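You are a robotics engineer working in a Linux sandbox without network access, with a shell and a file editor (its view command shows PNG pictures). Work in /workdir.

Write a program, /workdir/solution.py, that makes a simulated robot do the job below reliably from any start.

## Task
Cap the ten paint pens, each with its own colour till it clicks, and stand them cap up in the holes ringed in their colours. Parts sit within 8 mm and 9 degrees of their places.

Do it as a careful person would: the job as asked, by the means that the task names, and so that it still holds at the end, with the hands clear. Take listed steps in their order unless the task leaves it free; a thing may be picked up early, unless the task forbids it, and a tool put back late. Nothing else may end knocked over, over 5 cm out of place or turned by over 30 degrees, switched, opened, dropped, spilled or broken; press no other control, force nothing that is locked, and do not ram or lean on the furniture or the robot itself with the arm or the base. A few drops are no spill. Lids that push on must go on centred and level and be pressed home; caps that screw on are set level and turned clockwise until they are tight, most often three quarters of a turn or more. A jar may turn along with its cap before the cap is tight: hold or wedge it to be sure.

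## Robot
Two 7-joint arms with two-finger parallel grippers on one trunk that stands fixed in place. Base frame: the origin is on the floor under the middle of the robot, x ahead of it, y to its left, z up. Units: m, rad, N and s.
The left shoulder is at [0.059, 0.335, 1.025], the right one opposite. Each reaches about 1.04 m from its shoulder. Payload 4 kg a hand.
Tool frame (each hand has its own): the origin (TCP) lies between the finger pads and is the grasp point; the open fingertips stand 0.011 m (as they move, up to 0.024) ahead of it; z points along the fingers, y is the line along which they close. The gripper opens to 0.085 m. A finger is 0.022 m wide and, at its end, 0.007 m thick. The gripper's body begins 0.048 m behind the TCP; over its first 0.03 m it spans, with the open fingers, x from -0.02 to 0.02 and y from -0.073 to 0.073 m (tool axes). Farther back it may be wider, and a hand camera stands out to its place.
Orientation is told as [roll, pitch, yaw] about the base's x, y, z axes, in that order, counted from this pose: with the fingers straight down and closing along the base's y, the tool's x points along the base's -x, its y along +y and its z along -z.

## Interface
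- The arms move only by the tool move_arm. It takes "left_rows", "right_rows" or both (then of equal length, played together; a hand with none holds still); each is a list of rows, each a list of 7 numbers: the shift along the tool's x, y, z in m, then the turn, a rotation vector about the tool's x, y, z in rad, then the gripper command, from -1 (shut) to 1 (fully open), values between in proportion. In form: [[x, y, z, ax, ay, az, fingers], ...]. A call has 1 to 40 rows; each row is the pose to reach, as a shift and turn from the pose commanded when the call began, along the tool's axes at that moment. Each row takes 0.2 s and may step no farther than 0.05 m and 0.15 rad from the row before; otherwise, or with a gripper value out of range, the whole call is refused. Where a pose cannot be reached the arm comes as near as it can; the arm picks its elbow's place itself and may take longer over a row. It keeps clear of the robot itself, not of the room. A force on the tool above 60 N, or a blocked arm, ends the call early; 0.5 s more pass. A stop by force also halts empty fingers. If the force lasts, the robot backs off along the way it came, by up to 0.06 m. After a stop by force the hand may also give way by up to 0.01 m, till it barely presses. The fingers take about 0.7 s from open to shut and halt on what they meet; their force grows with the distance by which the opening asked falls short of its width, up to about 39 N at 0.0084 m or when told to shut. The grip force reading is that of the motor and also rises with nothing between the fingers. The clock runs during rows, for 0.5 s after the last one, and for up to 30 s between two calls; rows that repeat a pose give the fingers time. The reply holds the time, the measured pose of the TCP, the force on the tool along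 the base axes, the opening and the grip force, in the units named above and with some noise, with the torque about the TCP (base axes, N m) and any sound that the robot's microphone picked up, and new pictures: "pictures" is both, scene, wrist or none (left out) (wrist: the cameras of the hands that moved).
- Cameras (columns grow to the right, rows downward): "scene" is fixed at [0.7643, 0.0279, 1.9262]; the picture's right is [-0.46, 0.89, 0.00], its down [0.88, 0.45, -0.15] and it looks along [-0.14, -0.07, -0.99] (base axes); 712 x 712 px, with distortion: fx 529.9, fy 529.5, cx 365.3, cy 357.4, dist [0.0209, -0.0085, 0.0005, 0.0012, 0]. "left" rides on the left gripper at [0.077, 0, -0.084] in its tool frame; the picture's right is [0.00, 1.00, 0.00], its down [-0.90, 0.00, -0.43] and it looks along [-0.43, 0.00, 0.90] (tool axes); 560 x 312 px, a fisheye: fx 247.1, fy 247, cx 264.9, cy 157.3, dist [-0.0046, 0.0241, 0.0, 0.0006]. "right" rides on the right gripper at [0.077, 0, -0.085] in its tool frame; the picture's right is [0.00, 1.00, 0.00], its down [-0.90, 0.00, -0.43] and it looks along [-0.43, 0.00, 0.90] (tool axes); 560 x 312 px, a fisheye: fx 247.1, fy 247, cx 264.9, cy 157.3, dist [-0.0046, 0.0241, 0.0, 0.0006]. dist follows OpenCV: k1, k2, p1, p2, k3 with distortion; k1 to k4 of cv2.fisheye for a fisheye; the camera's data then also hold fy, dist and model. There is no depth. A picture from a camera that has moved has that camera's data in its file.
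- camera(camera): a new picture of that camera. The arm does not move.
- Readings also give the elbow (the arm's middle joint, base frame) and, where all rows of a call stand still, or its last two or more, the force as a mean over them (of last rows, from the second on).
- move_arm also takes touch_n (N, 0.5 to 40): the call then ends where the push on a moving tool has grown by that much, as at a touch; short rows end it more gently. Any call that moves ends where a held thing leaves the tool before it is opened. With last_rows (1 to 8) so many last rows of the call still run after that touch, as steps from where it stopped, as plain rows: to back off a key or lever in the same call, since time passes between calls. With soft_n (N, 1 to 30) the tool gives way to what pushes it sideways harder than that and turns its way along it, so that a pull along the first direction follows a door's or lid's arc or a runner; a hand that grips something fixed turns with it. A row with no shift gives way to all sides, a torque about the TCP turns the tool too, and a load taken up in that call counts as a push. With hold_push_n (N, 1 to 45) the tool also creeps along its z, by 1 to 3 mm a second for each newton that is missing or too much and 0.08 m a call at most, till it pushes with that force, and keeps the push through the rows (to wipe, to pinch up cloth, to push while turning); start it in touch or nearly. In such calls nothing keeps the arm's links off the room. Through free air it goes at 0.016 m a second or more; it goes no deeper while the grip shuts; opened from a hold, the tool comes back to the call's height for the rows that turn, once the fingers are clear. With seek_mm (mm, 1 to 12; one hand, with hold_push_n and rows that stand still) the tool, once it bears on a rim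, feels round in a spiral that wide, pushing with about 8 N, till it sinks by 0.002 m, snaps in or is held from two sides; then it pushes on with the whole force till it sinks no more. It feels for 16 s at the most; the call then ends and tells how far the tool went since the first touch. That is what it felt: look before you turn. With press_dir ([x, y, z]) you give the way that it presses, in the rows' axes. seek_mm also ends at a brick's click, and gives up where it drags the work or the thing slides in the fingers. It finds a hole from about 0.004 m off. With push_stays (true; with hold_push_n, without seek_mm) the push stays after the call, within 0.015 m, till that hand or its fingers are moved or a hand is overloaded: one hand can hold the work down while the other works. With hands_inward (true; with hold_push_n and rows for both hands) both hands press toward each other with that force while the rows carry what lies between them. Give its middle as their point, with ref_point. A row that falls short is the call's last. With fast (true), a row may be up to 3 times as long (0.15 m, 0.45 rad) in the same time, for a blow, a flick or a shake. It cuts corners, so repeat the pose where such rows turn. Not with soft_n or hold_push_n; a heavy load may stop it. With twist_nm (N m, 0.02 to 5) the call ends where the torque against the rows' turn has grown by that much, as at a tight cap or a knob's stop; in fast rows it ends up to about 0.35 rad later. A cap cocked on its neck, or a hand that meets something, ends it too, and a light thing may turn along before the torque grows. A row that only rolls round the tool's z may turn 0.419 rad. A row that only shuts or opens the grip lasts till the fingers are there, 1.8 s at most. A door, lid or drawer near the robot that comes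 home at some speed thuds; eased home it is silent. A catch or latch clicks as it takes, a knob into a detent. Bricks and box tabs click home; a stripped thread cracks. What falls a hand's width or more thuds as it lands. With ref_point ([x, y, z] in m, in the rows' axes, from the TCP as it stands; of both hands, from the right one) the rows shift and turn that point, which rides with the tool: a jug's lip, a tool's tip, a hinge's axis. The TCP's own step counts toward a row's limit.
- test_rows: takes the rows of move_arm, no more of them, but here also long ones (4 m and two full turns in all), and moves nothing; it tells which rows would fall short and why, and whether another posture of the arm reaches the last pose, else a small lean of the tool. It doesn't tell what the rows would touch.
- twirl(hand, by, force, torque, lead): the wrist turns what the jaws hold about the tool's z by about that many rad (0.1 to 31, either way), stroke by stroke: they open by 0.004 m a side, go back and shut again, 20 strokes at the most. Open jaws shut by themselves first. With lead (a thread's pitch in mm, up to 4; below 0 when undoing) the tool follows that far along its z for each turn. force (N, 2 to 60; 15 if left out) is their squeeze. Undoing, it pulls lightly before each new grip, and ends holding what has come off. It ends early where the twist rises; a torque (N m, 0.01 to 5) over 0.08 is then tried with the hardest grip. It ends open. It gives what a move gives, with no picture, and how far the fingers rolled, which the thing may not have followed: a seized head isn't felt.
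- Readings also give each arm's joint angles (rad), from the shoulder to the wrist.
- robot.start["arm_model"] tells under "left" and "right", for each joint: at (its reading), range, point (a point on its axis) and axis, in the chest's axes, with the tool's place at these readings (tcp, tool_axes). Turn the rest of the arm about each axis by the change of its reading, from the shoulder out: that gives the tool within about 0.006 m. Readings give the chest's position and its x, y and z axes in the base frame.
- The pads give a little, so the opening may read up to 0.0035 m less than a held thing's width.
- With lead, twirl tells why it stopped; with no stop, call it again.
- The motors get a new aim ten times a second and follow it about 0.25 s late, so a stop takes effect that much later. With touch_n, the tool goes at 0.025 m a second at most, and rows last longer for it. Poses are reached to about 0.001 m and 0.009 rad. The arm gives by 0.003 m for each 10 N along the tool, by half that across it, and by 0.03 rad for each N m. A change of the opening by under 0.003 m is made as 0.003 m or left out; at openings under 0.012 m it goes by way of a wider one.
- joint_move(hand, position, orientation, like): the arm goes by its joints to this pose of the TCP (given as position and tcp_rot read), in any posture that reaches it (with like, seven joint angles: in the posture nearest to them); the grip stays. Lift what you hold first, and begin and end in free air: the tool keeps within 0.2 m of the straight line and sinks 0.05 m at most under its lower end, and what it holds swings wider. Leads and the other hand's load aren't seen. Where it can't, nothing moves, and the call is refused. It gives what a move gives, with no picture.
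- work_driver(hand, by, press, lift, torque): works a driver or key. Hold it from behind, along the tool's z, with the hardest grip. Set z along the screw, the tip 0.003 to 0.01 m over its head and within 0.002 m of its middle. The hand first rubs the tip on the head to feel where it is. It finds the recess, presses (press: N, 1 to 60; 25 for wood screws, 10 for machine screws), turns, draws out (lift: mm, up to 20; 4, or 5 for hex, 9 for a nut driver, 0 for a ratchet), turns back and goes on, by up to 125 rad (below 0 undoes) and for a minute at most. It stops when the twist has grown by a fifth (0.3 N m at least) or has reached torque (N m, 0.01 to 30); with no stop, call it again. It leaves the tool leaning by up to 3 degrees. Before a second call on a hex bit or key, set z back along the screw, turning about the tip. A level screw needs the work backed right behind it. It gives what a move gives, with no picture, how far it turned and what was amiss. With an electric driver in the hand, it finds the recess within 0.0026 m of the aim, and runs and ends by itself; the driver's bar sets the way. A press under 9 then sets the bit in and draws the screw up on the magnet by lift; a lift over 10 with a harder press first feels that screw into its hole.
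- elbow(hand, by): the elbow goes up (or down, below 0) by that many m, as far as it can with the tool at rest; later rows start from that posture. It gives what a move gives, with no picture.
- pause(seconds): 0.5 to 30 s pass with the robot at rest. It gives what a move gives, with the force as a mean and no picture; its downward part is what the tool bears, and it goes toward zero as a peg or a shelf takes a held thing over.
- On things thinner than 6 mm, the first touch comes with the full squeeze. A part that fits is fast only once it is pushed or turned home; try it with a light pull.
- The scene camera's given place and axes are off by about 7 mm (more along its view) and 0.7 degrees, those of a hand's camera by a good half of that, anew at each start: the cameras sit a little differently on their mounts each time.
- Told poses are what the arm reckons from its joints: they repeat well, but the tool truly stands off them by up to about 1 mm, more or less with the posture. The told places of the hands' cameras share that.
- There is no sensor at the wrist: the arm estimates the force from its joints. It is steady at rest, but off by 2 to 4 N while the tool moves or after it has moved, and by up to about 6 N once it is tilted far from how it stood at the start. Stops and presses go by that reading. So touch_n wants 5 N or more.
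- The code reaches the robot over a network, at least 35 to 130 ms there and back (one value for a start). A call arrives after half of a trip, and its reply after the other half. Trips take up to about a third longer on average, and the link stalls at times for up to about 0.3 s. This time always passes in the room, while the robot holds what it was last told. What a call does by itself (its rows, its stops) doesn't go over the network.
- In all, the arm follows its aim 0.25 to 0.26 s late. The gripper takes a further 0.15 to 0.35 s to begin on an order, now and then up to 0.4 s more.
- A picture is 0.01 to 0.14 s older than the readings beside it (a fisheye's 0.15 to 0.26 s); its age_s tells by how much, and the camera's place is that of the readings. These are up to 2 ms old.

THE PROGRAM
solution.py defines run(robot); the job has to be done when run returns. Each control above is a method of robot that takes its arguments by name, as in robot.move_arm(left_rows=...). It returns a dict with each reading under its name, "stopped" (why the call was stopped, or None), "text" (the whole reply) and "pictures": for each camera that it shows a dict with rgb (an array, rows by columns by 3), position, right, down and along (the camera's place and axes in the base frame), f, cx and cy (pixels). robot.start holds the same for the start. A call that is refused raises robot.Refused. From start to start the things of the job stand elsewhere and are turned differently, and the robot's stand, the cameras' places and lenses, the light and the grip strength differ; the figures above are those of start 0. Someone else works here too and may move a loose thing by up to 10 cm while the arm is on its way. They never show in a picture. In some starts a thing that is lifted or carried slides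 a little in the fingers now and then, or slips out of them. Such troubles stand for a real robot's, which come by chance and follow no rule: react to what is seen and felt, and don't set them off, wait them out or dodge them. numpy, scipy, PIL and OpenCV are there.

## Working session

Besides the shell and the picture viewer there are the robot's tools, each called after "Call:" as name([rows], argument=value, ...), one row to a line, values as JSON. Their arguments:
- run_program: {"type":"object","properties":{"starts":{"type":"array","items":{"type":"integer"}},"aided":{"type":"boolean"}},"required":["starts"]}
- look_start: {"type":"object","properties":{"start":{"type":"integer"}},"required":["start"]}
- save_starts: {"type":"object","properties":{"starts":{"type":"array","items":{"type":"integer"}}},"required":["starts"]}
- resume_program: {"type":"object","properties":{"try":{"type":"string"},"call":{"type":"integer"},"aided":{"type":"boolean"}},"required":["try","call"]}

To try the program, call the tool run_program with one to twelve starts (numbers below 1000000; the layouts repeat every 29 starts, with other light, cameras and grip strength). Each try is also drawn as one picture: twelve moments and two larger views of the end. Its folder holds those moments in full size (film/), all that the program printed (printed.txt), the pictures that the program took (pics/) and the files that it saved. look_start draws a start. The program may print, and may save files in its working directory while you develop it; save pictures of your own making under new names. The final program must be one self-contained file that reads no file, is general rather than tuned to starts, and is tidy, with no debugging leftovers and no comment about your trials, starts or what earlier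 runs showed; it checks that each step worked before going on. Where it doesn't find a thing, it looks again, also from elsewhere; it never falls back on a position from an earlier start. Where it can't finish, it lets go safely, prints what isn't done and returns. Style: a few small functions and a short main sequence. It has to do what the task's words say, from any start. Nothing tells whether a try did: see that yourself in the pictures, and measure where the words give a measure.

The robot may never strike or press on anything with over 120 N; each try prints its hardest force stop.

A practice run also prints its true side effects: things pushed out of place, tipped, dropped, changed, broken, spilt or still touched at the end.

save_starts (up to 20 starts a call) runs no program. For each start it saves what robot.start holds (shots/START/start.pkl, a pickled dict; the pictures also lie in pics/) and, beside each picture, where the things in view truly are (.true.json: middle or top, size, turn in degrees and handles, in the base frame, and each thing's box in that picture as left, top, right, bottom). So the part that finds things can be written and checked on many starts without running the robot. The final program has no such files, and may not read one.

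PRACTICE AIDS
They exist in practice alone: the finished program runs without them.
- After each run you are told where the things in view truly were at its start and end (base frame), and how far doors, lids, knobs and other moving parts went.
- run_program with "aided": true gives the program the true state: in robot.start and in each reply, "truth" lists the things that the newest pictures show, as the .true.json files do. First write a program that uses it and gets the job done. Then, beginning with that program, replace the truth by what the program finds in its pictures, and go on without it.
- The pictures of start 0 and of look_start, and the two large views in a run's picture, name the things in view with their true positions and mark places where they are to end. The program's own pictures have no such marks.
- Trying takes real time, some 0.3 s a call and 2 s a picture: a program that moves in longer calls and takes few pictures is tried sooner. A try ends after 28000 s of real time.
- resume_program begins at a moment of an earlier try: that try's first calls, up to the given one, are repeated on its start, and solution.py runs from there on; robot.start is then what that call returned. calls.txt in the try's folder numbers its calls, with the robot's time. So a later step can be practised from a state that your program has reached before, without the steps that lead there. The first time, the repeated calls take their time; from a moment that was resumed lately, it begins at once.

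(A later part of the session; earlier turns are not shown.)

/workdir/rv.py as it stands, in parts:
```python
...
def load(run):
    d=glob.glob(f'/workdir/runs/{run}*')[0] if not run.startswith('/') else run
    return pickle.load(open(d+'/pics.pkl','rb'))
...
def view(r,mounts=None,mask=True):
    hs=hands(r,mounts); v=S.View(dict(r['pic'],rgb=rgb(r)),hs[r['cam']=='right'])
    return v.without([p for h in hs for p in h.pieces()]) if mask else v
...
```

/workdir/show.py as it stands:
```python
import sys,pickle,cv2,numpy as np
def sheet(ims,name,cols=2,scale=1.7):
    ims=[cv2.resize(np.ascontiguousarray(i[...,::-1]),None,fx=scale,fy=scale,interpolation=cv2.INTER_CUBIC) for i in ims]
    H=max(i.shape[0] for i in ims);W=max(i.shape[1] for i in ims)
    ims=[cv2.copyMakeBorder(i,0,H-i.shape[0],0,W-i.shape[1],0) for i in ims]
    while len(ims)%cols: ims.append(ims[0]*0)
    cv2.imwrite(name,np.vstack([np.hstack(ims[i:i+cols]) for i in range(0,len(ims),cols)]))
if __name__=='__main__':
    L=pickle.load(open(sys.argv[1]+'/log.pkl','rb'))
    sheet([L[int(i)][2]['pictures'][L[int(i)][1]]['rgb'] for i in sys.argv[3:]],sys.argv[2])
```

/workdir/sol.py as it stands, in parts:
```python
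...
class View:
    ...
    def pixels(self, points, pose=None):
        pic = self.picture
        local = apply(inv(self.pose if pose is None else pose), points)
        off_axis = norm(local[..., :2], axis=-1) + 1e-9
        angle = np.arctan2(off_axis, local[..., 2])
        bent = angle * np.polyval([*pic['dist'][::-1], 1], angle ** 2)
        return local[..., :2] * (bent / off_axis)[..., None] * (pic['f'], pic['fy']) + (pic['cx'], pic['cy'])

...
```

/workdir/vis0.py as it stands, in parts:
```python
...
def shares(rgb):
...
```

Call:
run_program(starts=[1,2,3,5,6,7,11,25], aided=true)

```text
start 1: the program ran to its end; ended at 1283 s after 743 calls; force stops 0; side effects: none; picture: runs/011_start1/film.png
truly, at the start (base frame, m): pen stand middle [0.643, -0.064, 0.781], turned -93.0 degrees; red paint pen middle [0.584, 0.174, 0.781], turned -91.0 degrees; orange paint pen middle [0.573, -0.271, 0.781], turned -90.0 degrees; yellow paint pen middle [0.586, 0.242, 0.781], turned -91.0 degrees; green paint pen middle [0.583, 0.106, 0.781], turned -91.0 degrees; teal paint pen middle [0.573, -0.339, 0.781], turned -90.0 degrees; blue paint pen middle [0.573, -0.305, 0.781], turned -90.0 degrees; purple paint pen middle [0.585, 0.208, 0.781], turned -91.0 degrees; pink paint pen middle [0.573, -0.237, 0.781], turned -90.0 degrees; brown paint pen middle [0.573, -0.373, 0.781], turned -90.0 degrees; black paint pen middle [0.583, 0.14, 0.781], turned -91.0 degrees; red pen cap middle [0.711, -0.443, 0.768], turned 147.0 degrees; orange pen cap middle [0.471, -0.417, 0.768], turned 1.0 degrees; yellow pen cap middle [0.473, 0.255, 0.768], turned -5.0 degrees; green pen cap middle [0.676, -0.296, 0.768], turned 178.0 degrees; teal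 pen cap middle [0.636, 0.31, 0.774], turned 124.0 degrees
truly, at the end (base frame, m): pen stand middle [0.643, -0.064, 0.781], turned -93.0 degrees; red paint pen middle [0.671, 0.015, 0.834], turned -125.0 degrees; orange paint pen middle [0.669, -0.03, 0.834], turned 178.0 degrees; yellow paint pen middle [0.667, -0.076, 0.834], turned -29.0 degrees; green paint pen middle [0.664, -0.121, 0.834], turned -144.0 degrees; teal paint pen middle [0.661, -0.167, 0.834], turned -21.0 degrees; blue paint pen middle [0.625, 0.041, 0.834], turned -2.0 degrees; purple paint pen middle [0.623, -0.006, 0.834], turned -174.0 degrees; pink paint pen middle [0.621, -0.051, 0.834], turned 7.0 degrees; brown paint pen middle [0.619, -0.097, 0.834], turned 11.0 degrees; black paint pen middle [0.583, 0.143, 0.781], turned -92.0 degrees; red pen cap middle [0.671, 0.015, 0.885], turned 145.0 degrees; orange pen cap middle [0.669, -0.03, 0.885], turned 115.0 degrees; yellow pen cap middle [0.667, -0.076, 0.885], turned -119.0 degrees; green pen cap middle [0.664, -0.121, 0.885], turned 134.0 degrees; teal pen cap middle [0.661, -0.167, 0.885], turned 58.0 degrees
Setback: the brown cap did not click; it touched 38 mm short
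Setback: the green cap was held by the fingertips only and is laid in the open
Setback: the orange cap was held by the fingertips only and is laid in the open
Setback: the black pen was missed
Setback: the black pen is not to be seen
Setback: the black pen was missed
Setback: the black pen is not to be seen
Setback: the black pen is not to be seen
Setback: the black pen is not to be seen
Setback: the black pen is not to be seen
Setback: the black pen is not to be seen
Setback: the black pen is not to be seen
Setback: the black pen is not to be seen
Not done: black

start 2: the program ran to its end; ended at 103 s after 73 calls; force stops 0; side effects: none; picture: runs/011_start2/film.png
truly, at the start (base frame, m): pen stand middle [0.706, -0.013, 0.783], turned 144.0 degrees; red paint pen middle [0.673, 0.205, 0.781], turned -90.0 degrees; orange paint pen middle [0.673, -0.271, 0.781], turned -90.0 degrees; yellow paint pen middle [0.673, 0.273, 0.781], turned -90.0 degrees; green paint pen middle [0.673, 0.137, 0.781], turned -90.0 degrees; teal paint pen middle [0.673, -0.339, 0.781], turned -90.0 degrees; blue paint pen middle [0.673, -0.305, 0.781], turned -90.0 degrees; purple paint pen middle [0.673, 0.239, 0.781], turned -90.0 degrees; pink paint pen middle [0.673, -0.237, 0.781], turned -90.0 degrees; brown paint pen middle [0.673, -0.373, 0.781], turned -90.0 degrees; black paint pen middle [0.673, 0.171, 0.781], turned -90.0 degrees; red pen cap middle [0.576, -0.332, 0.768], turned -1.0 degrees; orange pen cap middle [0.568, -0.475, 0.768], turned 166.0 degrees; yellow pen cap middle [0.776, 0.249, 0.768], turned 179.0 degrees; green pen cap middle [0.749, -0.485, 0.768], turned 93.0 degrees; teal pen cap middle [0.611, 0.313, 0.786], turned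 -90.0 degrees
truly, at the end (base frame, m): pen stand middle [0.706, -0.013, 0.783], turned 144.0 degrees; red paint pen middle [0.673, 0.205, 0.781], turned -90.0 degrees; orange paint pen middle [0.673, -0.271, 0.781], turned -90.0 degrees; yellow paint pen middle [0.673, 0.273, 0.781], turned -90.0 degrees; green paint pen middle [0.673, 0.137, 0.781], turned -90.0 degrees; teal paint pen middle [0.673, -0.339, 0.781], turned -90.0 degrees; blue paint pen middle [0.673, -0.305, 0.781], turned -90.0 degrees; purple paint pen middle [0.673, 0.239, 0.781], turned -90.0 degrees; pink paint pen middle [0.673, -0.237, 0.781], turned -90.0 degrees; brown paint pen middle [0.673, -0.373, 0.781], turned -90.0 degrees; black paint pen middle [0.673, 0.171, 0.781], turned -90.0 degrees; red pen cap middle [0.576, -0.332, 0.768], turned -1.0 degrees; orange pen cap middle [0.568, -0.475, 0.768], turned 166.0 degrees; yellow pen cap middle [0.776, 0.249, 0.768], turned 179.0 degrees; green pen cap middle [0.749, -0.485, 0.768], turned 93.0 degrees; teal pen cap middle [0.611, 0.313, 0.786], turned -90.0 degrees
Setback: the stand was not seen well enough to calibrate the cameras
Setback: the stand was not seen well enough to calibrate the cameras
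Not done: red, orange, yellow, green, teal, blue, purple, pink, brown, black

start 3: the program ran to its end; ended at 559 s after 333 calls; force stops 0; side effects: pen purple is still touched; picture: runs/011_start3/film.png
truly, at the start (base frame, m): pen stand middle [0.618, -0.005, 0.783], turned -21.0 degrees; red paint pen middle [0.551, 0.243, 0.781], turned -90.0 degrees; orange paint pen middle [0.573, -0.221, 0.781], turned -90.0 degrees; yellow paint pen middle [0.551, 0.311, 0.781], turned -90.0 degrees; green paint pen middle [0.551, 0.175, 0.781], turned -90.0 degrees; teal paint pen middle [0.573, -0.289, 0.781], turned -90.0 degrees; blue paint pen middle [0.573, -0.255, 0.781], turned -90.0 degrees; purple paint pen middle [0.551, 0.277, 0.781], turned -90.0 degrees; pink paint pen middle [0.573, -0.187, 0.781], turned -90.0 degrees; brown paint pen middle [0.573, -0.323, 0.781], turned -90.0 degrees; black paint pen middle [0.551, 0.209, 0.781], turned -90.0 degrees; red pen cap middle [0.476, -0.367, 0.768], turned 0.0 degrees; orange pen cap middle [0.709, -0.315, 0.768], turned -174.0 degrees; yellow pen cap middle [0.561, 0.388, 0.774], turned -45.0 degrees; green pen cap middle [0.556, -0.36, 0.774], turned 13.0 degrees; teal pen cap middle [0.483, 0.433, 0.768], turned -96.0 degrees
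truly, at the end (base frame, m): pen stand middle [0.618, -0.005, 0.783], turned -21.0 degrees; red paint pen middle [0.551, 0.243, 0.781], turned -90.0 degrees; orange paint pen middle [0.594, 0.029, 0.835], turned -110.0 degrees; yellow paint pen middle [0.551, 0.311, 0.781], turned -90.0 degrees; green paint pen middle [0.679, -0.005, 0.836], turned -124.0 degrees; teal paint pen middle [0.573, -0.289, 0.781], turned -90.0 degrees; blue paint pen middle [0.513, 0.011, 0.834], turned -28.0 degrees; purple paint pen middle [0.55, 0.183, 0.974], turned -94.0 degrees; pink paint pen middle [0.573, -0.187, 0.781], turned -90.0 degrees; brown paint pen middle [0.709, 0.499, 0.768], turned 71.0 degrees; black paint pen middle [0.551, 0.209, 0.781], turned -90.0 degrees; red pen cap middle [0.476, -0.367, 0.768], turned 0.0 degrees; orange pen cap middle [0.593, 0.029, 0.886], turned -30.0 degrees; green pen cap middle [0.678, -0.005, 0.887], turned 145.0 degrees; blue pen cap middle [0.513, 0.011, 0.885], turned -121.0 degrees; purple pen cap middle [0.601, 0.18, 0.979], turned 100.0 degrees
s goal (None)
Setback: the left hand did not get to its goal (None)
Setback: the left hand did not get to its goal (None)
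Setback: the left hand did not get to its goal (None)
Setback: the left hand did not get to its goal (None)
Setback: the left hand did not get to its goal (None)
Setback: the left hand did not get to its goal (None)
Setback: the left hand did not get to its goal (None)
Setback: the left hand did not get to its goal (None)
Setback: the left hand did not get to its goal (None)
Setback: the left hand did not get to its goal (None)
Setback: the left hand did not get to its goal (None)
Setback: the left hand did not get to its goal (None)
Setback: the left hand did not get to its goal (None)
Setback: the left hand did not get to its goal (None)
Setback: the left hand did not get to its goal (None)
Setback: the left hand did not get to its goal (None)
Setback: the left hand did not get to its goal (None)
Setback: the left hand did not get to its goal (None)
Setback: the left hand did not get to its goal (None)
Setback: the left hand did not get to its goal (None)
Setback: the left hand did not get to its goal (None)
Setback: the left hand did not get to its goal (None)
Setback: the left hand did not get to its goal (None)
Setback: the left hand did not get to its goal (None)
Setback: the left hand did not get to its goal (None)
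Setback: the left hand did not get to its goal (None)
Setback: the left hand did not get to its goal (None)
Setback: the left hand did not get to its goal (None)
Setback: the left hand did not get to its goal (None)
Setback: the left hand did not get to its goal (None)
Setback: the left hand did not get to its goal (None)
Setback: the left hand did not get to its goal (None)
Setback: the left hand did not get to its goal (None)
Setback: the left hand did not get to its goal (None)
Setback: the left hand did not get to its goal (None)
Setback: the left hand did not get to its goal (None)
Setback: the left hand did not get to its goal (None)
Setback: the left hand did not get to its goal (None)
Setback: the left hand did not get to its goal (None)
Setback: the left hand did not get to its goal (None)
Setback: the left hand did not get to its goal (None)
Setback: the left hand did not get to its goal (None)
Setback: the left hand did not get to its goal (None)
Setback: the left hand did not get to its goal (None)
Setback: the left hand did not get to its goal (None)
Not done: red, yellow, teal, purple, pink, brown, black

start 5: the program ran to its end; ended at 1010 s after 598 calls; force stops 0; side effects: none; picture: runs/011_start5/film.png
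truly, at the start (base frame, m): pen stand middle [0.633, -0.002, 0.781], turned -118.0 degrees; red paint pen middle [0.623, 0.255, 0.781], turned -90.0 degrees; orange paint pen middle [0.633, -0.218, 0.781], turned -90.0 degrees; yellow paint pen middle [0.623, 0.323, 0.781], turned -90.0 degrees; green paint pen middle [0.623, 0.187, 0.781], turned -90.0 degrees; teal paint pen middle [0.633, -0.286, 0.781], turned -90.0 degrees; blue paint pen middle [0.633, -0.252, 0.781], turned -90.0 degrees; purple paint pen middle [0.623, 0.289, 0.781], turned -90.0 degrees; pink paint pen middle [0.633, -0.184, 0.781], turned -90.0 degrees; brown paint pen middle [0.633, -0.32, 0.781], turned -90.0 degrees; black paint pen middle [0.623, 0.221, 0.781], turned -90.0 degrees; red pen cap middle [0.603, -0.365, 0.774], turned -177.0 degrees; orange pen cap middle [0.648, -0.349, 0.774], turned -152.0 degrees; yellow pen cap middle [0.625, 0.363, 0.786], turned -90.0 degrees; green pen cap middle [0.588, -0.437, 0.768], turned -93.0 degrees; teal pen cap middle [0.583, 0.361, 0.774], turned -55.0 degrees
truly, at the end (base frame, m): pen stand middle [0.633, -0.002, 0.781], turned -118.0 degrees; red paint pen middle [0.691, 0.058, 0.834], turned -151.0 degrees; orange paint pen middle [0.669, 0.017, 0.834], turned -117.0 degrees; yellow paint pen middle [0.648, -0.022, 0.834], turned -123.0 degrees; green paint pen middle [0.627, -0.062, 0.834], turned -108.0 degrees; teal paint pen middle [0.606, -0.104, 0.834], turned -26.0 degrees; blue paint pen middle [0.661, 0.1, 0.834], turned -5.0 degrees; purple paint pen middle [0.639, 0.058, 0.834], turned -118.0 degrees; pink paint pen middle [0.618, 0.019, 0.834], turned 5.0 degrees; brown paint pen middle [0.596, -0.023, 0.834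], turned -59.0 degrees; black paint pen middle [0.576, -0.063, 0.834], turned -20.0 degrees; red pen cap middle [0.691, 0.058, 0.885], turned -52.0 degrees; orange pen cap middle [0.669, 0.017, 0.885], turned -37.0 degrees; yellow pen cap middle [0.648, -0.022, 0.885], turned -118.0 degrees; green pen cap middle [0.627, -0.062, 0.885], turned 2.0 degrees; teal pen cap middle [0.606, -0.105, 0.885], turned -111.0 degrees
Setback: the pink cap did not click; it touched 35 mm short
Setback: the brown cap was missed
Setback: the brown cap did not click; it touched 34 mm short
Setback: the right hand missed the brown capped pen
Setback: the right hand missed the brown capped pen
Setback: the blue cap slipped from the left hand
Setback: the blue cap was held by the fingertips only and is laid in the open
Setback: the black pen was missed
Setback: the black cap was held by the fingertips only and is laid in the open
Setback: the black cap did not click; it touched 35 mm short
Setback: the black cap did not click; it touched 35 mm short
Setback: the black cap did not click; it touched 35 mm short
Setback: the black cap was held by the fingertips only and is laid in the open
Setback: the black cap was missed
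All ten pens are capped and stand in their holes.

start 6: the program ran to its end; ended at 1312 s after 744 calls; force stops 0; side effects: none; picture: runs/011_start6/film.png
truly, at the start (base frame, m): pen stand middle [0.609, -0.042, 0.781], turned -66.0 degrees; red paint pen middle [0.573, 0.205, 0.781], turned -90.0 degrees; orange paint pen middle [0.582, -0.27, 0.781], turned -86.0 degrees; yellow paint pen middle [0.573, 0.273, 0.781], turned -90.0 degrees; green paint pen middle [0.573, 0.137, 0.781], turned -90.0 degrees; teal paint pen middle [0.587, -0.338, 0.781], turned -86.0 degrees; blue paint pen middle [0.585, -0.304, 0.781], turned -86.0 degrees; purple paint pen middle [0.573, 0.239, 0.781], turned -90.0 degrees; pink paint pen middle [0.58, -0.236, 0.781], turned -86.0 degrees; brown paint pen middle [0.589, -0.372, 0.781], turned -86.0 degrees; black paint pen middle [0.573, 0.171, 0.781], turned -90.0 degrees; red pen cap middle [0.672, -0.41, 0.786], turned -163.0 degrees; orange pen cap middle [0.622, -0.404, 0.774], turned -86.0 degrees; yellow pen cap middle [0.511, 0.349, 0.774], turned -73.0 degrees; green pen cap middle [0.473, -0.358, 0.768], turned 174.0 degrees; teal pen cap middle [0.475, 0.109, 0.768], turned 17.0 degrees
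truly, at the end (base frame, m): pen stand middle [0.609, -0.042, 0.781], turned -66.0 degrees; red paint pen middle [0.597, 0.042, 0.834], turned -129.0 degrees; orange paint pen middle [0.616, 0.0, 0.834], turned -108.0 degrees; yellow paint pen middle [0.636, -0.042, 0.834], turned -8.0 degrees; green paint pen middle [0.654, -0.086, 0.834], turned -125.0 degrees; teal paint pen middle [0.673, -0.126, 0.834], turned -5.0 degrees; blue paint pen middle [0.546, 0.043, 0.834], turned -31.0 degrees; purple paint pen middle [0.565, 0.0, 0.834], turned 158.0 degrees; pink paint pen middle [0.585, -0.041, 0.834], turned -5.0 degrees; brown paint pen middle [0.602, -0.083, 0.834], turned -87.0 degrees; black paint pen middle [0.573, 0.173, 0.781], turned -90.0 degrees; red pen cap middle [0.597, 0.042, 0.885], turned -70.0 degrees; orange pen cap middle [0.616, 0.0, 0.885], turned -23.0 degrees; yellow pen cap middle [0.636, -0.042, 0.885], turned -87.0 degrees; green pen cap middle [0.654, -0.086, 0.885], turned 149.0 degrees; teal pen cap middle [0.673, -0.126, 0.885], turned -43.0 degrees
Setback: the right hand missed the teal capped pen
Setback: the pink cap was held by the fingertips only and is laid in the open
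Setback: the purple cap did not click; it touched 35 mm short
Setback: the black pen is not to be seen
Setback: the black pen is not to be seen
Setback: the black pen is not to be seen
Setback: the black pen is not to be seen
Setback: the black pen is not to be seen
Setback: the black pen is not to be seen
Setback: the black pen was missed
Setback: the black pen is not to be seen
Setback: the black pen is not to be seen
Setback: the black pen is not to be seen
Not done: black

start 7: the program ran to its end; ended at 1359 s after 748 calls; force stops 0; side effects: none; picture: runs/011_start7/film.png
truly, at the start (base frame, m): pen stand middle [0.697, -0.04, 0.781], turned 99.0 degrees; red paint pen middle [0.623, 0.205, 0.781], turned -90.0 degrees; orange paint pen middle [0.623, -0.271, 0.781], turned -90.0 degrees; yellow paint pen middle [0.623, 0.273, 0.781], turned -90.0 degrees; green paint pen middle [0.623, 0.137, 0.781], turned -90.0 degrees; teal paint pen middle [0.623, -0.339, 0.781], turned -90.0 degrees; blue paint pen middle [0.623, -0.305, 0.781], turned -90.0 degrees; purple paint pen middle [0.623, 0.239, 0.781], turned -90.0 degrees; pink paint pen middle [0.623, -0.237, 0.781], turned -90.0 degrees; brown paint pen middle [0.623, -0.373, 0.781], turned -90.0 degrees; black paint pen middle [0.623, 0.171, 0.781], turned -90.0 degrees; red pen cap middle [0.512, -0.304, 0.768], turned 176.0 degrees; orange pen cap middle [0.751, -0.488, 0.768], turned -20.0 degrees; yellow pen cap middle [0.642, 0.353, 0.775], turned -47.0 degrees; green pen cap middle [0.525, -0.377, 0.768], turned -3.0 degrees; teal pen cap middle [0.524, 0.151, 0.768], turned 5.0 degrees
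truly, at the end (base frame, m): pen stand middle [0.697, -0.04, 0.781], turned 99.0 degrees; red paint pen middle [0.687, -0.123, 0.834], turned -153.0 degrees; orange paint pen middle [0.681, -0.078, 0.834], turned -148.0 degrees; yellow paint pen middle [0.673, -0.033, 0.834], turned -52.0 degrees; green paint pen middle [0.665, 0.014, 0.834], turned -112.0 degrees; teal paint pen middle [0.658, 0.059, 0.834], turned -144.0 degrees; blue paint pen middle [0.736, -0.14, 0.834], turned -20.0 degrees; purple paint pen middle [0.729, -0.094, 0.834], turned 177.0 degrees; pink paint pen middle [0.721, -0.048, 0.834], turned -22.0 degrees; brown paint pen middle [0.715, -0.002, 0.834], turned -24.0 degrees; black paint pen middle [0.623, 0.173, 0.781], turned -90.0 degrees; red pen cap middle [0.687, -0.123, 0.885], turned 71.0 degrees; orange pen cap middle [0.681, -0.078, 0.885], turned -81.0 degrees; yellow pen cap middle [0.673, -0.033, 0.885], turned -149.0 degrees; green pen cap middle [0.665, 0.014, 0.885], turned 131.0 degrees; teal pen cap middle [0.658, 0.059, 0.885], turned -90.0 degrees
Setback: the purple cap was held by the fingertips only and is laid in the open
Setback: the black pen is not where it was
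Setback: the black pen is not to be seen
Setback: the black pen is not to be seen
Setback: the black pen is not to be seen
Setback: the black pen is not where it was
Setback: the black pen is not to be seen
Setback: the black pen is not to be seen
Setback: the black pen is not to be seen
Setback: the black pen is not to be seen
Setback: the black pen is not to be seen
Not done: black

start 11: the program ran to its end; ended at 991 s after 580 calls; force stops 0; side effects: none; picture: runs/011_start11/film.png
truly, at the start (base frame, m): pen stand middle [0.649, 0.156, 0.782], turned 162.0 degrees; red paint pen middle [0.623, 0.355, 0.781], turned -90.0 degrees; orange paint pen middle [0.608, -0.123, 0.781], turned -78.0 degrees; yellow paint pen middle [0.623, 0.423, 0.781], turned -90.0 degrees; green paint pen middle [0.623, 0.287, 0.781], turned -90.0 degrees; teal paint pen middle [0.622, -0.19, 0.781], turned -78.0 degrees; blue paint pen middle [0.615, -0.156, 0.781], turned -78.0 degrees; purple paint pen middle [0.623, 0.389, 0.781], turned -90.0 degrees; pink paint pen middle [0.601, -0.09, 0.781], turned -78.0 degrees; brown paint pen middle [0.629, -0.223, 0.781], turned -78.0 degrees; black paint pen middle [0.623, 0.321, 0.781], turned -90.0 degrees; red pen cap middle [0.572, -0.314, 0.774], turned 17.0 degrees; orange pen cap middle [0.678, -0.29, 0.786], turned -78.0 degrees; yellow pen cap middle [0.743, 0.447, 0.768], turned 163.0 degrees; green pen cap middle [0.605, -0.432, 0.768], turned 10.0 degrees; teal pen cap middle [0.561, 0.504, 0.774], turned -104.0 degrees
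truly, at the end (base frame, m): pen stand middle [0.649, 0.156, 0.783], turned 162.0 degrees; red paint pen middle [0.718, 0.109, 0.836], turned -139.0 degrees; orange paint pen middle [0.674, 0.124, 0.836], turned -159.0 degrees; yellow paint pen middle [0.631, 0.139, 0.835], turned -123.0 degrees; green paint pen middle [0.587, 0.153, 0.835], turned -146.0 degrees; teal paint pen middle [0.542, 0.167, 0.834], turned -77.0 degrees; blue paint pen middle [0.753, 0.147, 0.837], turned 5.0 degrees; purple paint pen middle [0.709, 0.161, 0.836], turned -140.0 degrees; pink paint pen middle [0.665, 0.174, 0.836], turned 14.0 degrees; brown paint pen middle [0.623, 0.188, 0.835], turned -128.0 degrees; black paint pen middle [0.57, 0.011, 0.824], turned -52.0 degrees; red pen cap middle [0.717, 0.109, 0.887], turned 148.0 degrees; orange pen cap middle [0.673, 0.124, 0.886], turned -32.0 degrees; yellow pen cap middle [0.63, 0.139, 0.886], turned 99.0 degrees; green pen cap middle [0.586, 0.153, 0.885], turned 123.0 degrees; teal pen cap middle [0.542, 0.167, 0.885], turned -165.0 degrees
Setback: the purple cap was missed
Setback: the red cap did not click; it touched 34 mm short
Setback: the brown cap was held by the fingertips only and is laid in the open
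Setback: the right hand did not get to its goal (None)
Setback: the right hand did not get to its goal (None)
Setback: the right hand did not get to its goal (None)
Setback: the right hand did not get to its goal (None)
Setback: the right hand did not get to its goal (None)
Setback: the black capped pen is not where it was
Setback: the black capped pen is not where it was
Setback: the black capped pen is not where it was
Setback: the black capped pen is not where it was
Setback: the black capped pen is not where it was
Not done: black

start 25: the program ran to its end; ended at 1317 s after 750 calls; force stops 0; side effects: none; picture: runs/011_start25/film.png
truly, at the start (base frame, m): pen stand middle [0.726, -0.175, 0.781], turned -179.0 degrees; red paint pen middle [0.723, 0.155, 0.781], turned -90.0 degrees; orange paint pen middle [0.731, -0.308, 0.781], turned -85.0 degrees; yellow paint pen middle [0.723, 0.223, 0.781], turned -90.0 degrees; green paint pen middle [0.723, 0.087, 0.781], turned -90.0 degrees; teal paint pen middle [0.737, -0.375, 0.781], turned -85.0 degrees; blue paint pen middle [0.734, -0.341, 0.781], turned -85.0 degrees; purple paint pen middle [0.723, 0.189, 0.781], turned -90.0 degrees; pink paint pen middle [0.729, -0.274, 0.781], turned -85.0 degrees; brown paint pen middle [0.74, -0.409, 0.781], turned -85.0 degrees; black paint pen middle [0.723, 0.121, 0.781], turned -90.0 degrees; red pen cap middle [0.725, -0.449, 0.774], turned -159.0 degrees; orange pen cap middle [0.813, -0.534, 0.768], turned 91.0 degrees; yellow pen cap middle [0.626, 0.225, 0.768], turned -1.0 degrees; green pen cap middle [0.618, -0.479, 0.768], turned -39.0 degrees; teal pen cap middle [0.738, 0.297, 0.774], turned 144.0 degrees
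truly, at the end (base frame, m): pen stand middle [0.726, -0.175, 0.781], turned -179.0 degrees; red paint pen middle [0.808, -0.195, 0.834], turned -171.0 degrees; orange paint pen middle [0.762, -0.198, 0.834], turned -36.0 degrees; yellow paint pen middle [0.714, -0.199, 0.834], turned -58.0 degrees; green paint pen middle [0.669, -0.199, 0.834], turned -174.0 degrees; teal paint pen middle [0.624, -0.201, 0.834], turned -36.0 degrees; blue paint pen middle [0.83, -0.151, 0.834], turned -40.0 degrees; purple paint pen middle [0.782, -0.151, 0.834], turned 158.0 degrees; pink paint pen middle [0.738, -0.152, 0.834], turned -50.0 degrees; brown paint pen middle [0.691, -0.153, 0.834], turned -60.0 degrees; black paint pen middle [0.722, 0.125, 0.781], turned -90.0 degrees; red pen cap middle [0.808, -0.195, 0.885], turned -133.0 degrees; orange pen cap middle [0.762, -0.198, 0.885], turned 131.0 degrees; yellow pen cap middle [0.714, -0.199, 0.885], turned 14.0 degrees; green pen cap middle [0.669, -0.199, 0.885], turned -90.0 degrees; teal pen cap middle [0.624, -0.201, 0.885], turned 59.0 degrees
Setback: the yellow cap did not click; it touched 35 mm short
Setback: the black pen is not to be seen
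Setback: the black pen is not to be seen
Setback: the black pen is not where it was
Setback: the black pen is not to be seen
Setback: the black pen is not to be seen
Setback: the black pen is not to be seen
Setback: the black pen is not to be seen
Setback: the black pen is not to be seen
Setback: the black pen is not to be seen
Setback: the black pen is not to be seen
Not done: black
```

```bash
cd /workdir && for s in 1 5 6 7 11 25; do echo == $s; grep -E "black pen" runs/011_start$s/log.txt | sed 's/  */ /g' | cut -c1-130 | head -5; done
cat > t41.py <<'E'
from rv import *
ims=[]
for run in ('011_start1/','011_start6/','011_start7/','011_start25/'):
    L=load('/workdir/runs/'+run); ms=[h['mount'] for h in L[-1]['hands']]
    for r in (L[2],L[-4]):
        v=view(r,ms); t=[t for t in r['truth'] if t['name']=='black paint pen'][0]; c=v.pixels(np.array([t['centre']]))[0]
        crop=lambda im: cv2.getRectSubPix(im,(110,130),tuple(map(float,c)))
        ims.append(crop((255*(v.rgb/255).clip(0,1)**.7).astype(np.uint8)))
        ims.append(crop((255*np.dstack([v.shares['black'],v.shares['white'],v.shares['cloth']])).astype(np.uint8)))
sheet(ims,'v/a.png',4,3.2)
E
python3 t41.py
```

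```text
== 1
 162 28.3 c18 p12 find black pen [584.6 140.9 781. -1.3 0. ] match 0.47 err [ 1.6 0.9 -0. ]
 1436 667.3 c406 p123 find black pen None match 0.29 err None
 1464 682.8 c415 p129 find black pen [763.5 198.9 768.5 90.8 -0. ] match 0.46 err [180.5 55.9 -12.5]
 1480 694.6 c417 p130 recheck black pen [764.3 200.3 768.5 91.4 0. ] match 0.40 err [181.3 57.3 -12.5] moved 1.6
 1480 694.6 c417 p130 grip left black pen cost 0.9 [ 0.4 5. 0. -9.2] gap 34.4 open 26.5
== 5
 171 39.2 c27 p18 find black pen [625.1 222.2 781. -0.1 -0. ] match 0.49 err [2.1 1.2 0. ]
 1045 482.4 c291 p96 find black pen None match 0.36 err None
 1106 507.1 c300 p102 find black pen [817.1 240.3 768.5 91.7 0. ] match 0.48 err [194.1 16.3 -12.5]
 1159 529.9 c309 p108 find black pen [814.3 246.5 768.5 90.1 0. ] match 0.54 err [191.3 22.5 -12.5]
 1422 650.4 c384 p132 find black pen [813.7 240.8 768.5 91. 0. ] match 0.45 err [190.7 17.8 -12.5]
== 6
 123 28.4 c18 p12 find black pen None match 0.45 err None
 1503 686.5 c403 p124 find black pen None match 0.37 err None
 1535 701.8 c412 p130 find black pen None match 0.42 err None
 1573 718.3 c421 p136 find black pen None match 0.45 err None
 1606 735.1 c430 p142 find black pen None match 0.36 err None
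== 7
 154 29.0 c18 p12 find black pen None match 0.44 err None
 1445 668.6 c381 p118 find black pen None match 0.41 err None
 1479 683.6 c390 p124 find black pen None match 0.38 err None
 1518 701.1 c399 p130 find black pen None match 0.38 err None
 1550 718.2 c408 p136 find black pen [813.4 190.1 768.5 90.2 -0. ] match 0.49 err [190.4 17.1 -12.5]
== 11
 164 31.8 c18 p12 find black pen [625.8 322. 781. -0.2 0. ] match 0.49 err [ 2.8 1. -0. ]
 517 207.0 c116 p42 find black pen None match 0.30 err None
 1480 686.3 c410 p129 find black pen None match 0.42 err None
 1516 702.1 c419 p135 find black pen [626. 323.6 781. -0.2 -0. ] match 0.47 err [3. 1.6 0. ]
 1531 714.6 c421 p136 recheck black pen [624.2 320.9 781. 0.4 -0. ] match 0.49 err [ 1.2 -1.1 0. ] moved 3.2
== 25
 131 32.2 c18 p12 find black pen None match 0.45 err None
 1465 663.0 c394 p124 find black pen None match 0.33 err None
 1494 677.8 c403 p130 find black pen None match 0.39 err None
 1526 692.9 c412 p136 find black pen None match 0.44 err None
 1566 709.1 c421 p142 find black pen None match 0.31 err None
```

View /workdir/v/a.png

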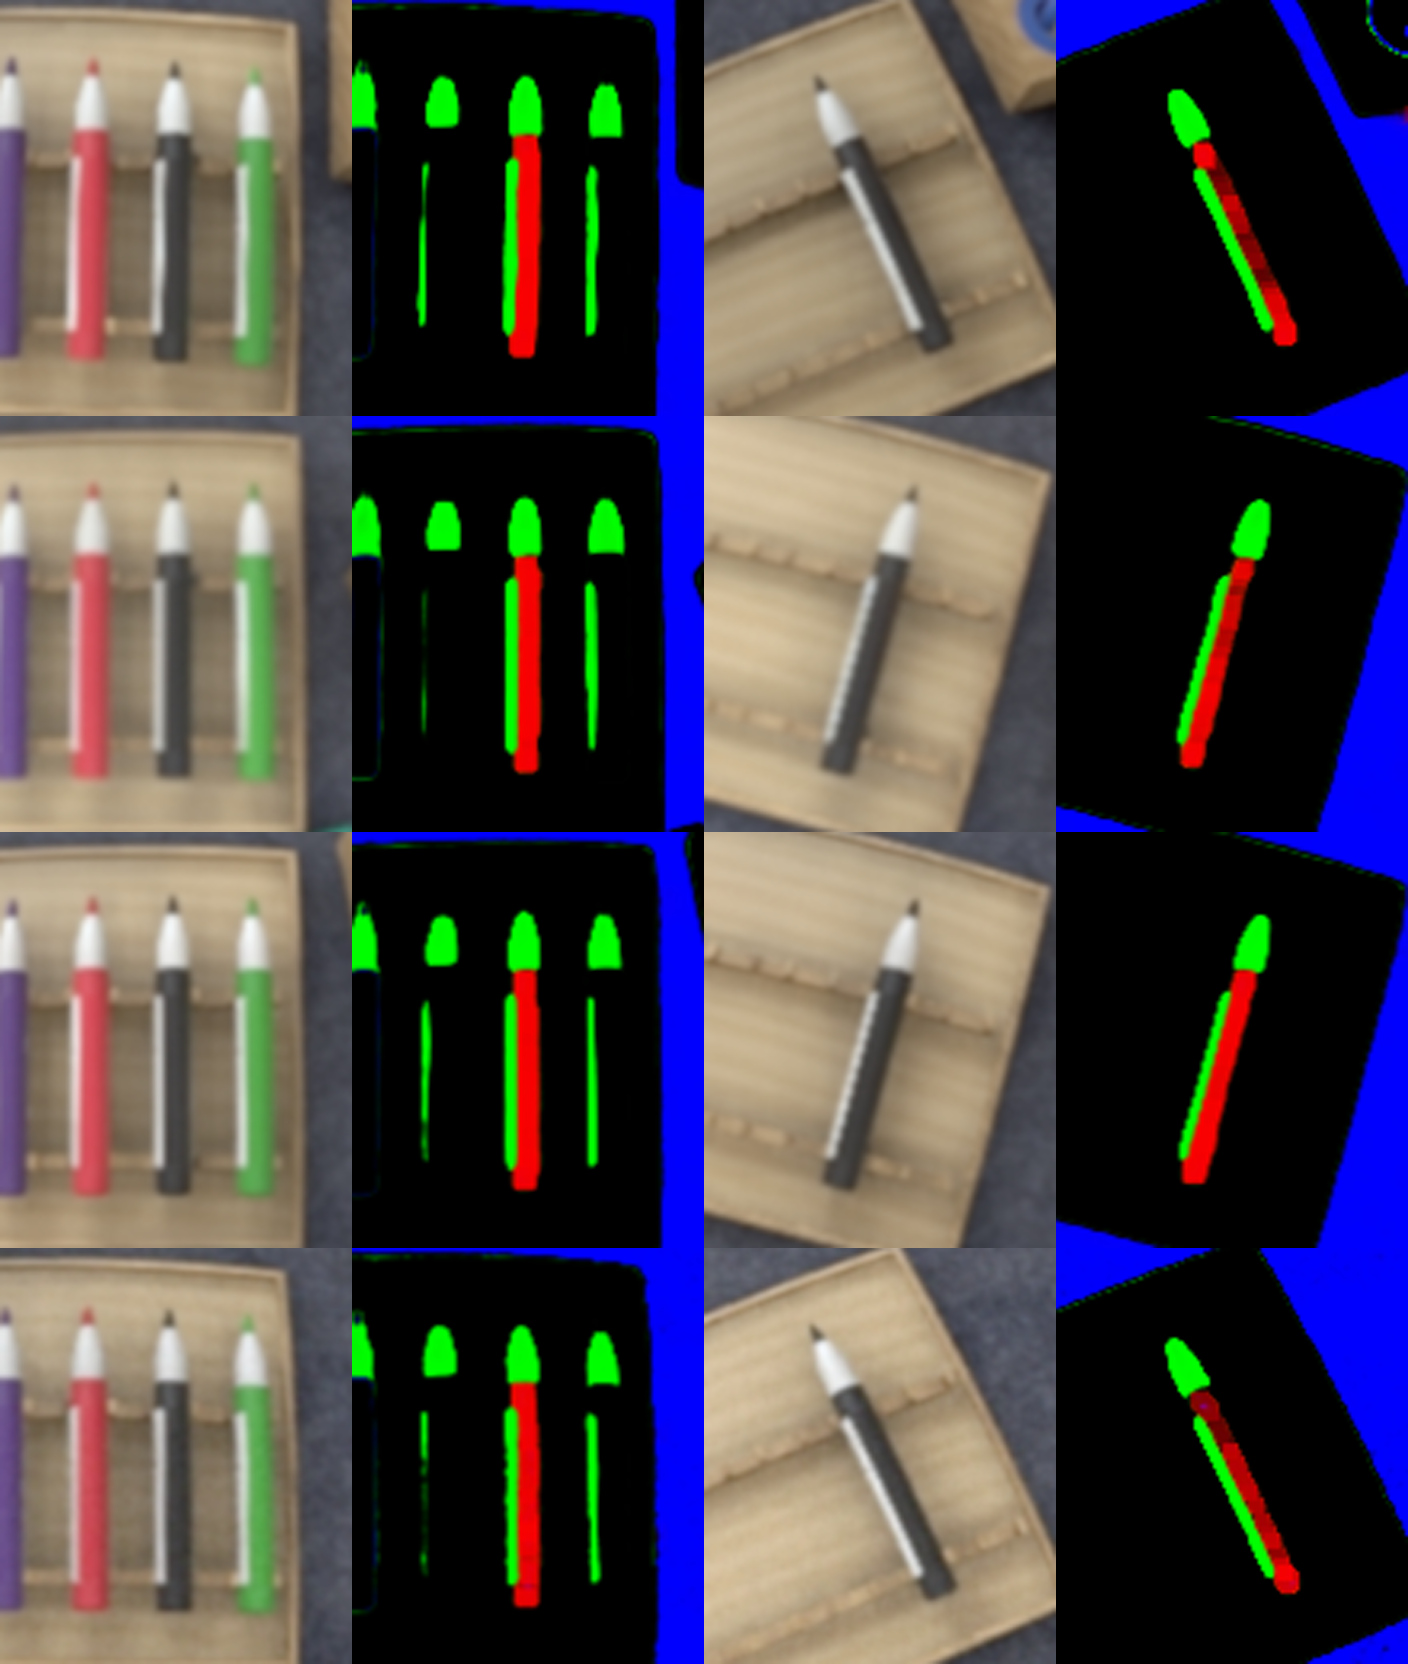

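```bash
cd /workdir && grep -v "   mv" runs/011_start2/log.txt | cut -c1-150 | head -12; echo; grep -n -m1 -B22 -A3 "did not get" runs/011_start3/log.txt | sed 's/  */ /g' | cut -c1-250; echo;  grep -n -m1 -B10 -A5 "did not get" runs/011_start11/log.txt | sed 's/  */ /g' | cut -c1-250
```

```text
    0    0.0 c0 p0 SURVEY
   31   12.8 c9 p6   find  stand None match 0.29 err None
   31   12.8 c9 p6 SURVEY
   60   25.2 c18 p12   find  stand None match 0.30 err None
   60   25.2 c18 p12 SURVEY
   96   36.8 c27 p18   find  stand None match 0.29 err None
   96   36.8 c27 p18 SURVEY
  136   49.4 c36 p24   find  stand None match 0.28 err None
  136   49.4 c36 p24 SETBACK the stand was not seen well enough to calibrate the cameras
  136   49.4 c36 p24 SURVEY
  173   61.8 c45 p30   find  stand None match 0.31 err None
  173   61.8 c45 p30 SURVEY

289- 922 406.6 c213 p63 PRESS_CAP left right
290- 934 413.7 c214 p63 mv 30 l* p[ 634.5 2.3 1045.5] w14.8 F[ 0.5 -0.1 -2.5] q[-0.3 1. 2.3 -1.4 0.5] r* p[ 528.8 -93.6 1065.5] w16.8 F[-1. -2.3 1.2] q[-0.8 1.7 -0. 0.7 -0.7]
291- 938 413.7 c216 p65 hold left pen [12.7 15.4 1. ] -> [11.4 16.3 1.5] match 0.52 true (array([12.5, 15.6, 0.7]), 105, 105)
292- 938 413.7 c216 p65 hold right cap [ -2.3 18.3 -179.9] -> [ -1.7 17.1 -177.8] match 0.96 true None
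293- 938 413.7 c216 p65 meet cost 0.6 roll 90 [ 48.4 18.2 -179.9] pen [ 621.6 -8.2 1034.6 159.8 -15. ]
294- 943 417.0 c217 p65 mv 5 r* p[ 530.4 16.5 1023.8] w16.8 F[-1.2 -2.9 1.5] q[-0.6 1.7 0.2 0.6 -1. ]
295- 947 418.7 c218 p65 mv 1 {'touch_n': 9} stopped in row 1 (right hand): the force on the tool changed by as much as was asked; the commanded pose now lies on the row's line, as far along as the tool got l p[ 637.8 2.8 1047.6] w14.8 F[ 0.6 0.4 -1.9
296- 949 419.5 c219 p65 mv 1 r* p[ 516.9 20.9 1021.2] w16.8 F[ 0.2 -1.8 1.8] q[-0.6 1.7 0.2 0.6 -1. ]
297- 949 419.5 c219 p65 SETBACK the purple cap did not click; it touched 35 mm short
298- 949 419.5 c219 p65 FINISH_PEN purple
299- 949 419.5 c219 p65 PRESS_CAP left right
300- 961 425.0 c220 p65 mv 23 l* p[ 571.3 10.4 1042.7] w14.8 F[-1. 1.3 -0.8] q[-0.7 1.3 2.9 -1.1 2.9] r* p[ 575.6 -119.7 1032.3] w16.8 F[-0.1 -3.2 1.7] q[-1.1 1.4 -0.1 1.1 -0.2]
301- 965 425.0 c222 p67 hold left pen [11.4 16.3 1.5] -> [12.6 15.9 0.1] match 0.50 true (array([14.1, 15.4, -0.9]), 91, 91)
302- 965 425.0 c222 p67 hold right cap [-1.7 17.1 2.2] -> [-2.2 17.5 2.6] match 0.93 true None
303- 965 425.0 c222 p67 meet cost 0.1 roll 90 [-52.4 19. 2.2] pen [ 583.4 -0. 1030.2 -0.8 -1.3]
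304- 971 428.5 c223 p67 mv 7 r* p[ 681.9 -14. 1039.1] w16.8 F[ 1. -4.6 1.3] q[-1. 0.8 -0. 1.3 -0.3]
305- 976 430.8 c224 p67 mv 1 {'touch_n': 9} l p[ 570.9 10.4 1042.2] w14.8 F[-0.9 0.4 -1.8] q[-0.7 1.3 2.9 -1.1 2.9] r* p[ 640.7 -14.3 1040.1] w16.8 F[ 1.3 -2.6 1.4] q[-1. 1. -0. 1.1 -0.3]
306- 981 433.0 c225 p67 mv 8 snap r* p[ 636.5 -13.8 1040.1] w16.8 F[-4.3 -3.8 2.7] q[-1. 1.1 -0.1 1.1 -0.3]
307- 982 434.2 c226 p67 mv 1 r* p[ 638.4 -14.3 1039.8] w31.6 F[-0.6 -3.7 0.6] q[-1. 1. -0.1 1.1 -0.3]
308- 985 435.4 c227 p67 mv 3 r* p[ 641.1 -68.1 1085.4] w31.6 F[ 0.3 -0.9 2. ] q[-1.1 1. -0.1 1.3 -0.3]
309- 985 435.4 c227 p67 HAND_OVER left 
310- 988 437.1 c228 p67 mv 15 l* p[ 574.8 14.7 1037.3] w14.8 F[ 0.9 1. -1.6] q[-0.9 1.4 3.1 -0.9 3.1] r* p[ 633.3 -121.8 1067.4] w31.6 F[ 1.3 -2.8 3.3] q[-1.2 1.2 0. 1.1 0.1]
311: 988 437.1 c228 p67 SETBACK the left hand did not get to its goal (None)
312- 988 437.1 c228 p67 FINISH_PEN purple
313- 988 437.1 c228 p67 HAND_OVER left 
314- 990 438.3 c229 p67 mv 13 l* p[ 574.8 14.4 1038.2] w14.8 F[ 1.8 0.1 -1.2] q[-0.9 1.4 3.1 -0.9 3.1] r* p[ 630.3 -139.5 1063. ] w31.6 F[ 0. -2.6 1.6] q[-1.2 1.3 0. 1. 0.2]

566- 1602 748.9 c443 p142 hold right capped pen [ 9.7 25.5 -19.5] -> [ 8.7 23.5 -20.8] match 0.43 true (array([11.9, 23. , -0.2]), 62, 61)
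567- 1602 748.9 c443 p142 meet cost 0.9 roll 270 [-0. 72. 90.] pen [ 652.4 -19.8 1020.7 98.7 29. ]
568- 1605 751.4 c444 p142 mv 5 l* p[ 637.3 76.9 1076.2] w32.4 F[-2. 0.3 -1.1] q[-1.2 1.3 -0.1 0.8 0.4]
569- 1607 752.4 c445 p142 mv 2 l* p[ 643. 41.9 1055.2] w32.4 F[-2.7 0.8 -0.9] q[-1.2 1.4 -0.1 0.8 0.4]
570- 1609 753.6 c446 p142 mv 1 l* p[ 643. 42. 1055.3] w16.8 F[-2.5 0.6 -0.9] q[-1.2 1.4 -0.1 0.8 0.4]
571- 1611 754.8 c447 p142 mv 1 r* p[ 644. -42.8 1025.3] w32.0 F[ 0.6 0. -1.4] q[ 0.7 1.8 -1.8 1.1 2.8]
572- 1613 755.9 c448 p142 mv 3 r* p[ 609.9 -95.1 1058.3] w31.6 F[-0.3 0.5 0.3] q[ 0.8 1.9 -1.7 1.2 2.8]
573- 1613 755.9 c448 p142 STAND_PEN left
574- 1625 764.5 c449 p142 mv 40 l* p[ 579.7 203.6 1049.9] w16.8 F[ 0.2 -2.7 1.5] q[-0.3 1.1 0.2 1.5 -1.3] r* p[462.3 87.9 983.7] w31.6 F[-3.3 -0.2 0.1] q[ 1.1 2.2 -2.9 0.2 -2.3]
575- 1628 766.1 c450 p142 mv 15 l* p[ 579.6 203.7 1050. ] w16.8 F[ 0. -2.2 1.1] q[-0.3 1.1 0.2 1.5 -1.3] r* p[445.8 107.8 976.1] w31.6 F[-1.1 -0.7 0.9] q[ 1.1 2.1 -3.1 0.2 -2.8]
576: 1628 766.1 c450 p142 SETBACK the right hand did not get to its goal (None)
577- 1628 766.1 c450 p142 FINISH_PEN black
578- 1628 766.1 c450 p142 STAND_PEN left
579- 1629 767.1 c451 p142 mv 12 l* p[ 579.8 203.6 1050.2] w16.8 F[-0.2 -1.7 1.7] q[-0.3 1.1 0.2 1.5 -1.3] r* p[446. 107.5 976.1] w31.6 F[-1. -0.7 0.9] q[ 1.1 2.1 -3.1 0.2 -2.8]
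580- 1629 767.1 c451 p142 SETBACK the right hand did not get to its goal (None)
581- 1629 767.1 c451 p142 FINISH_PEN black
```

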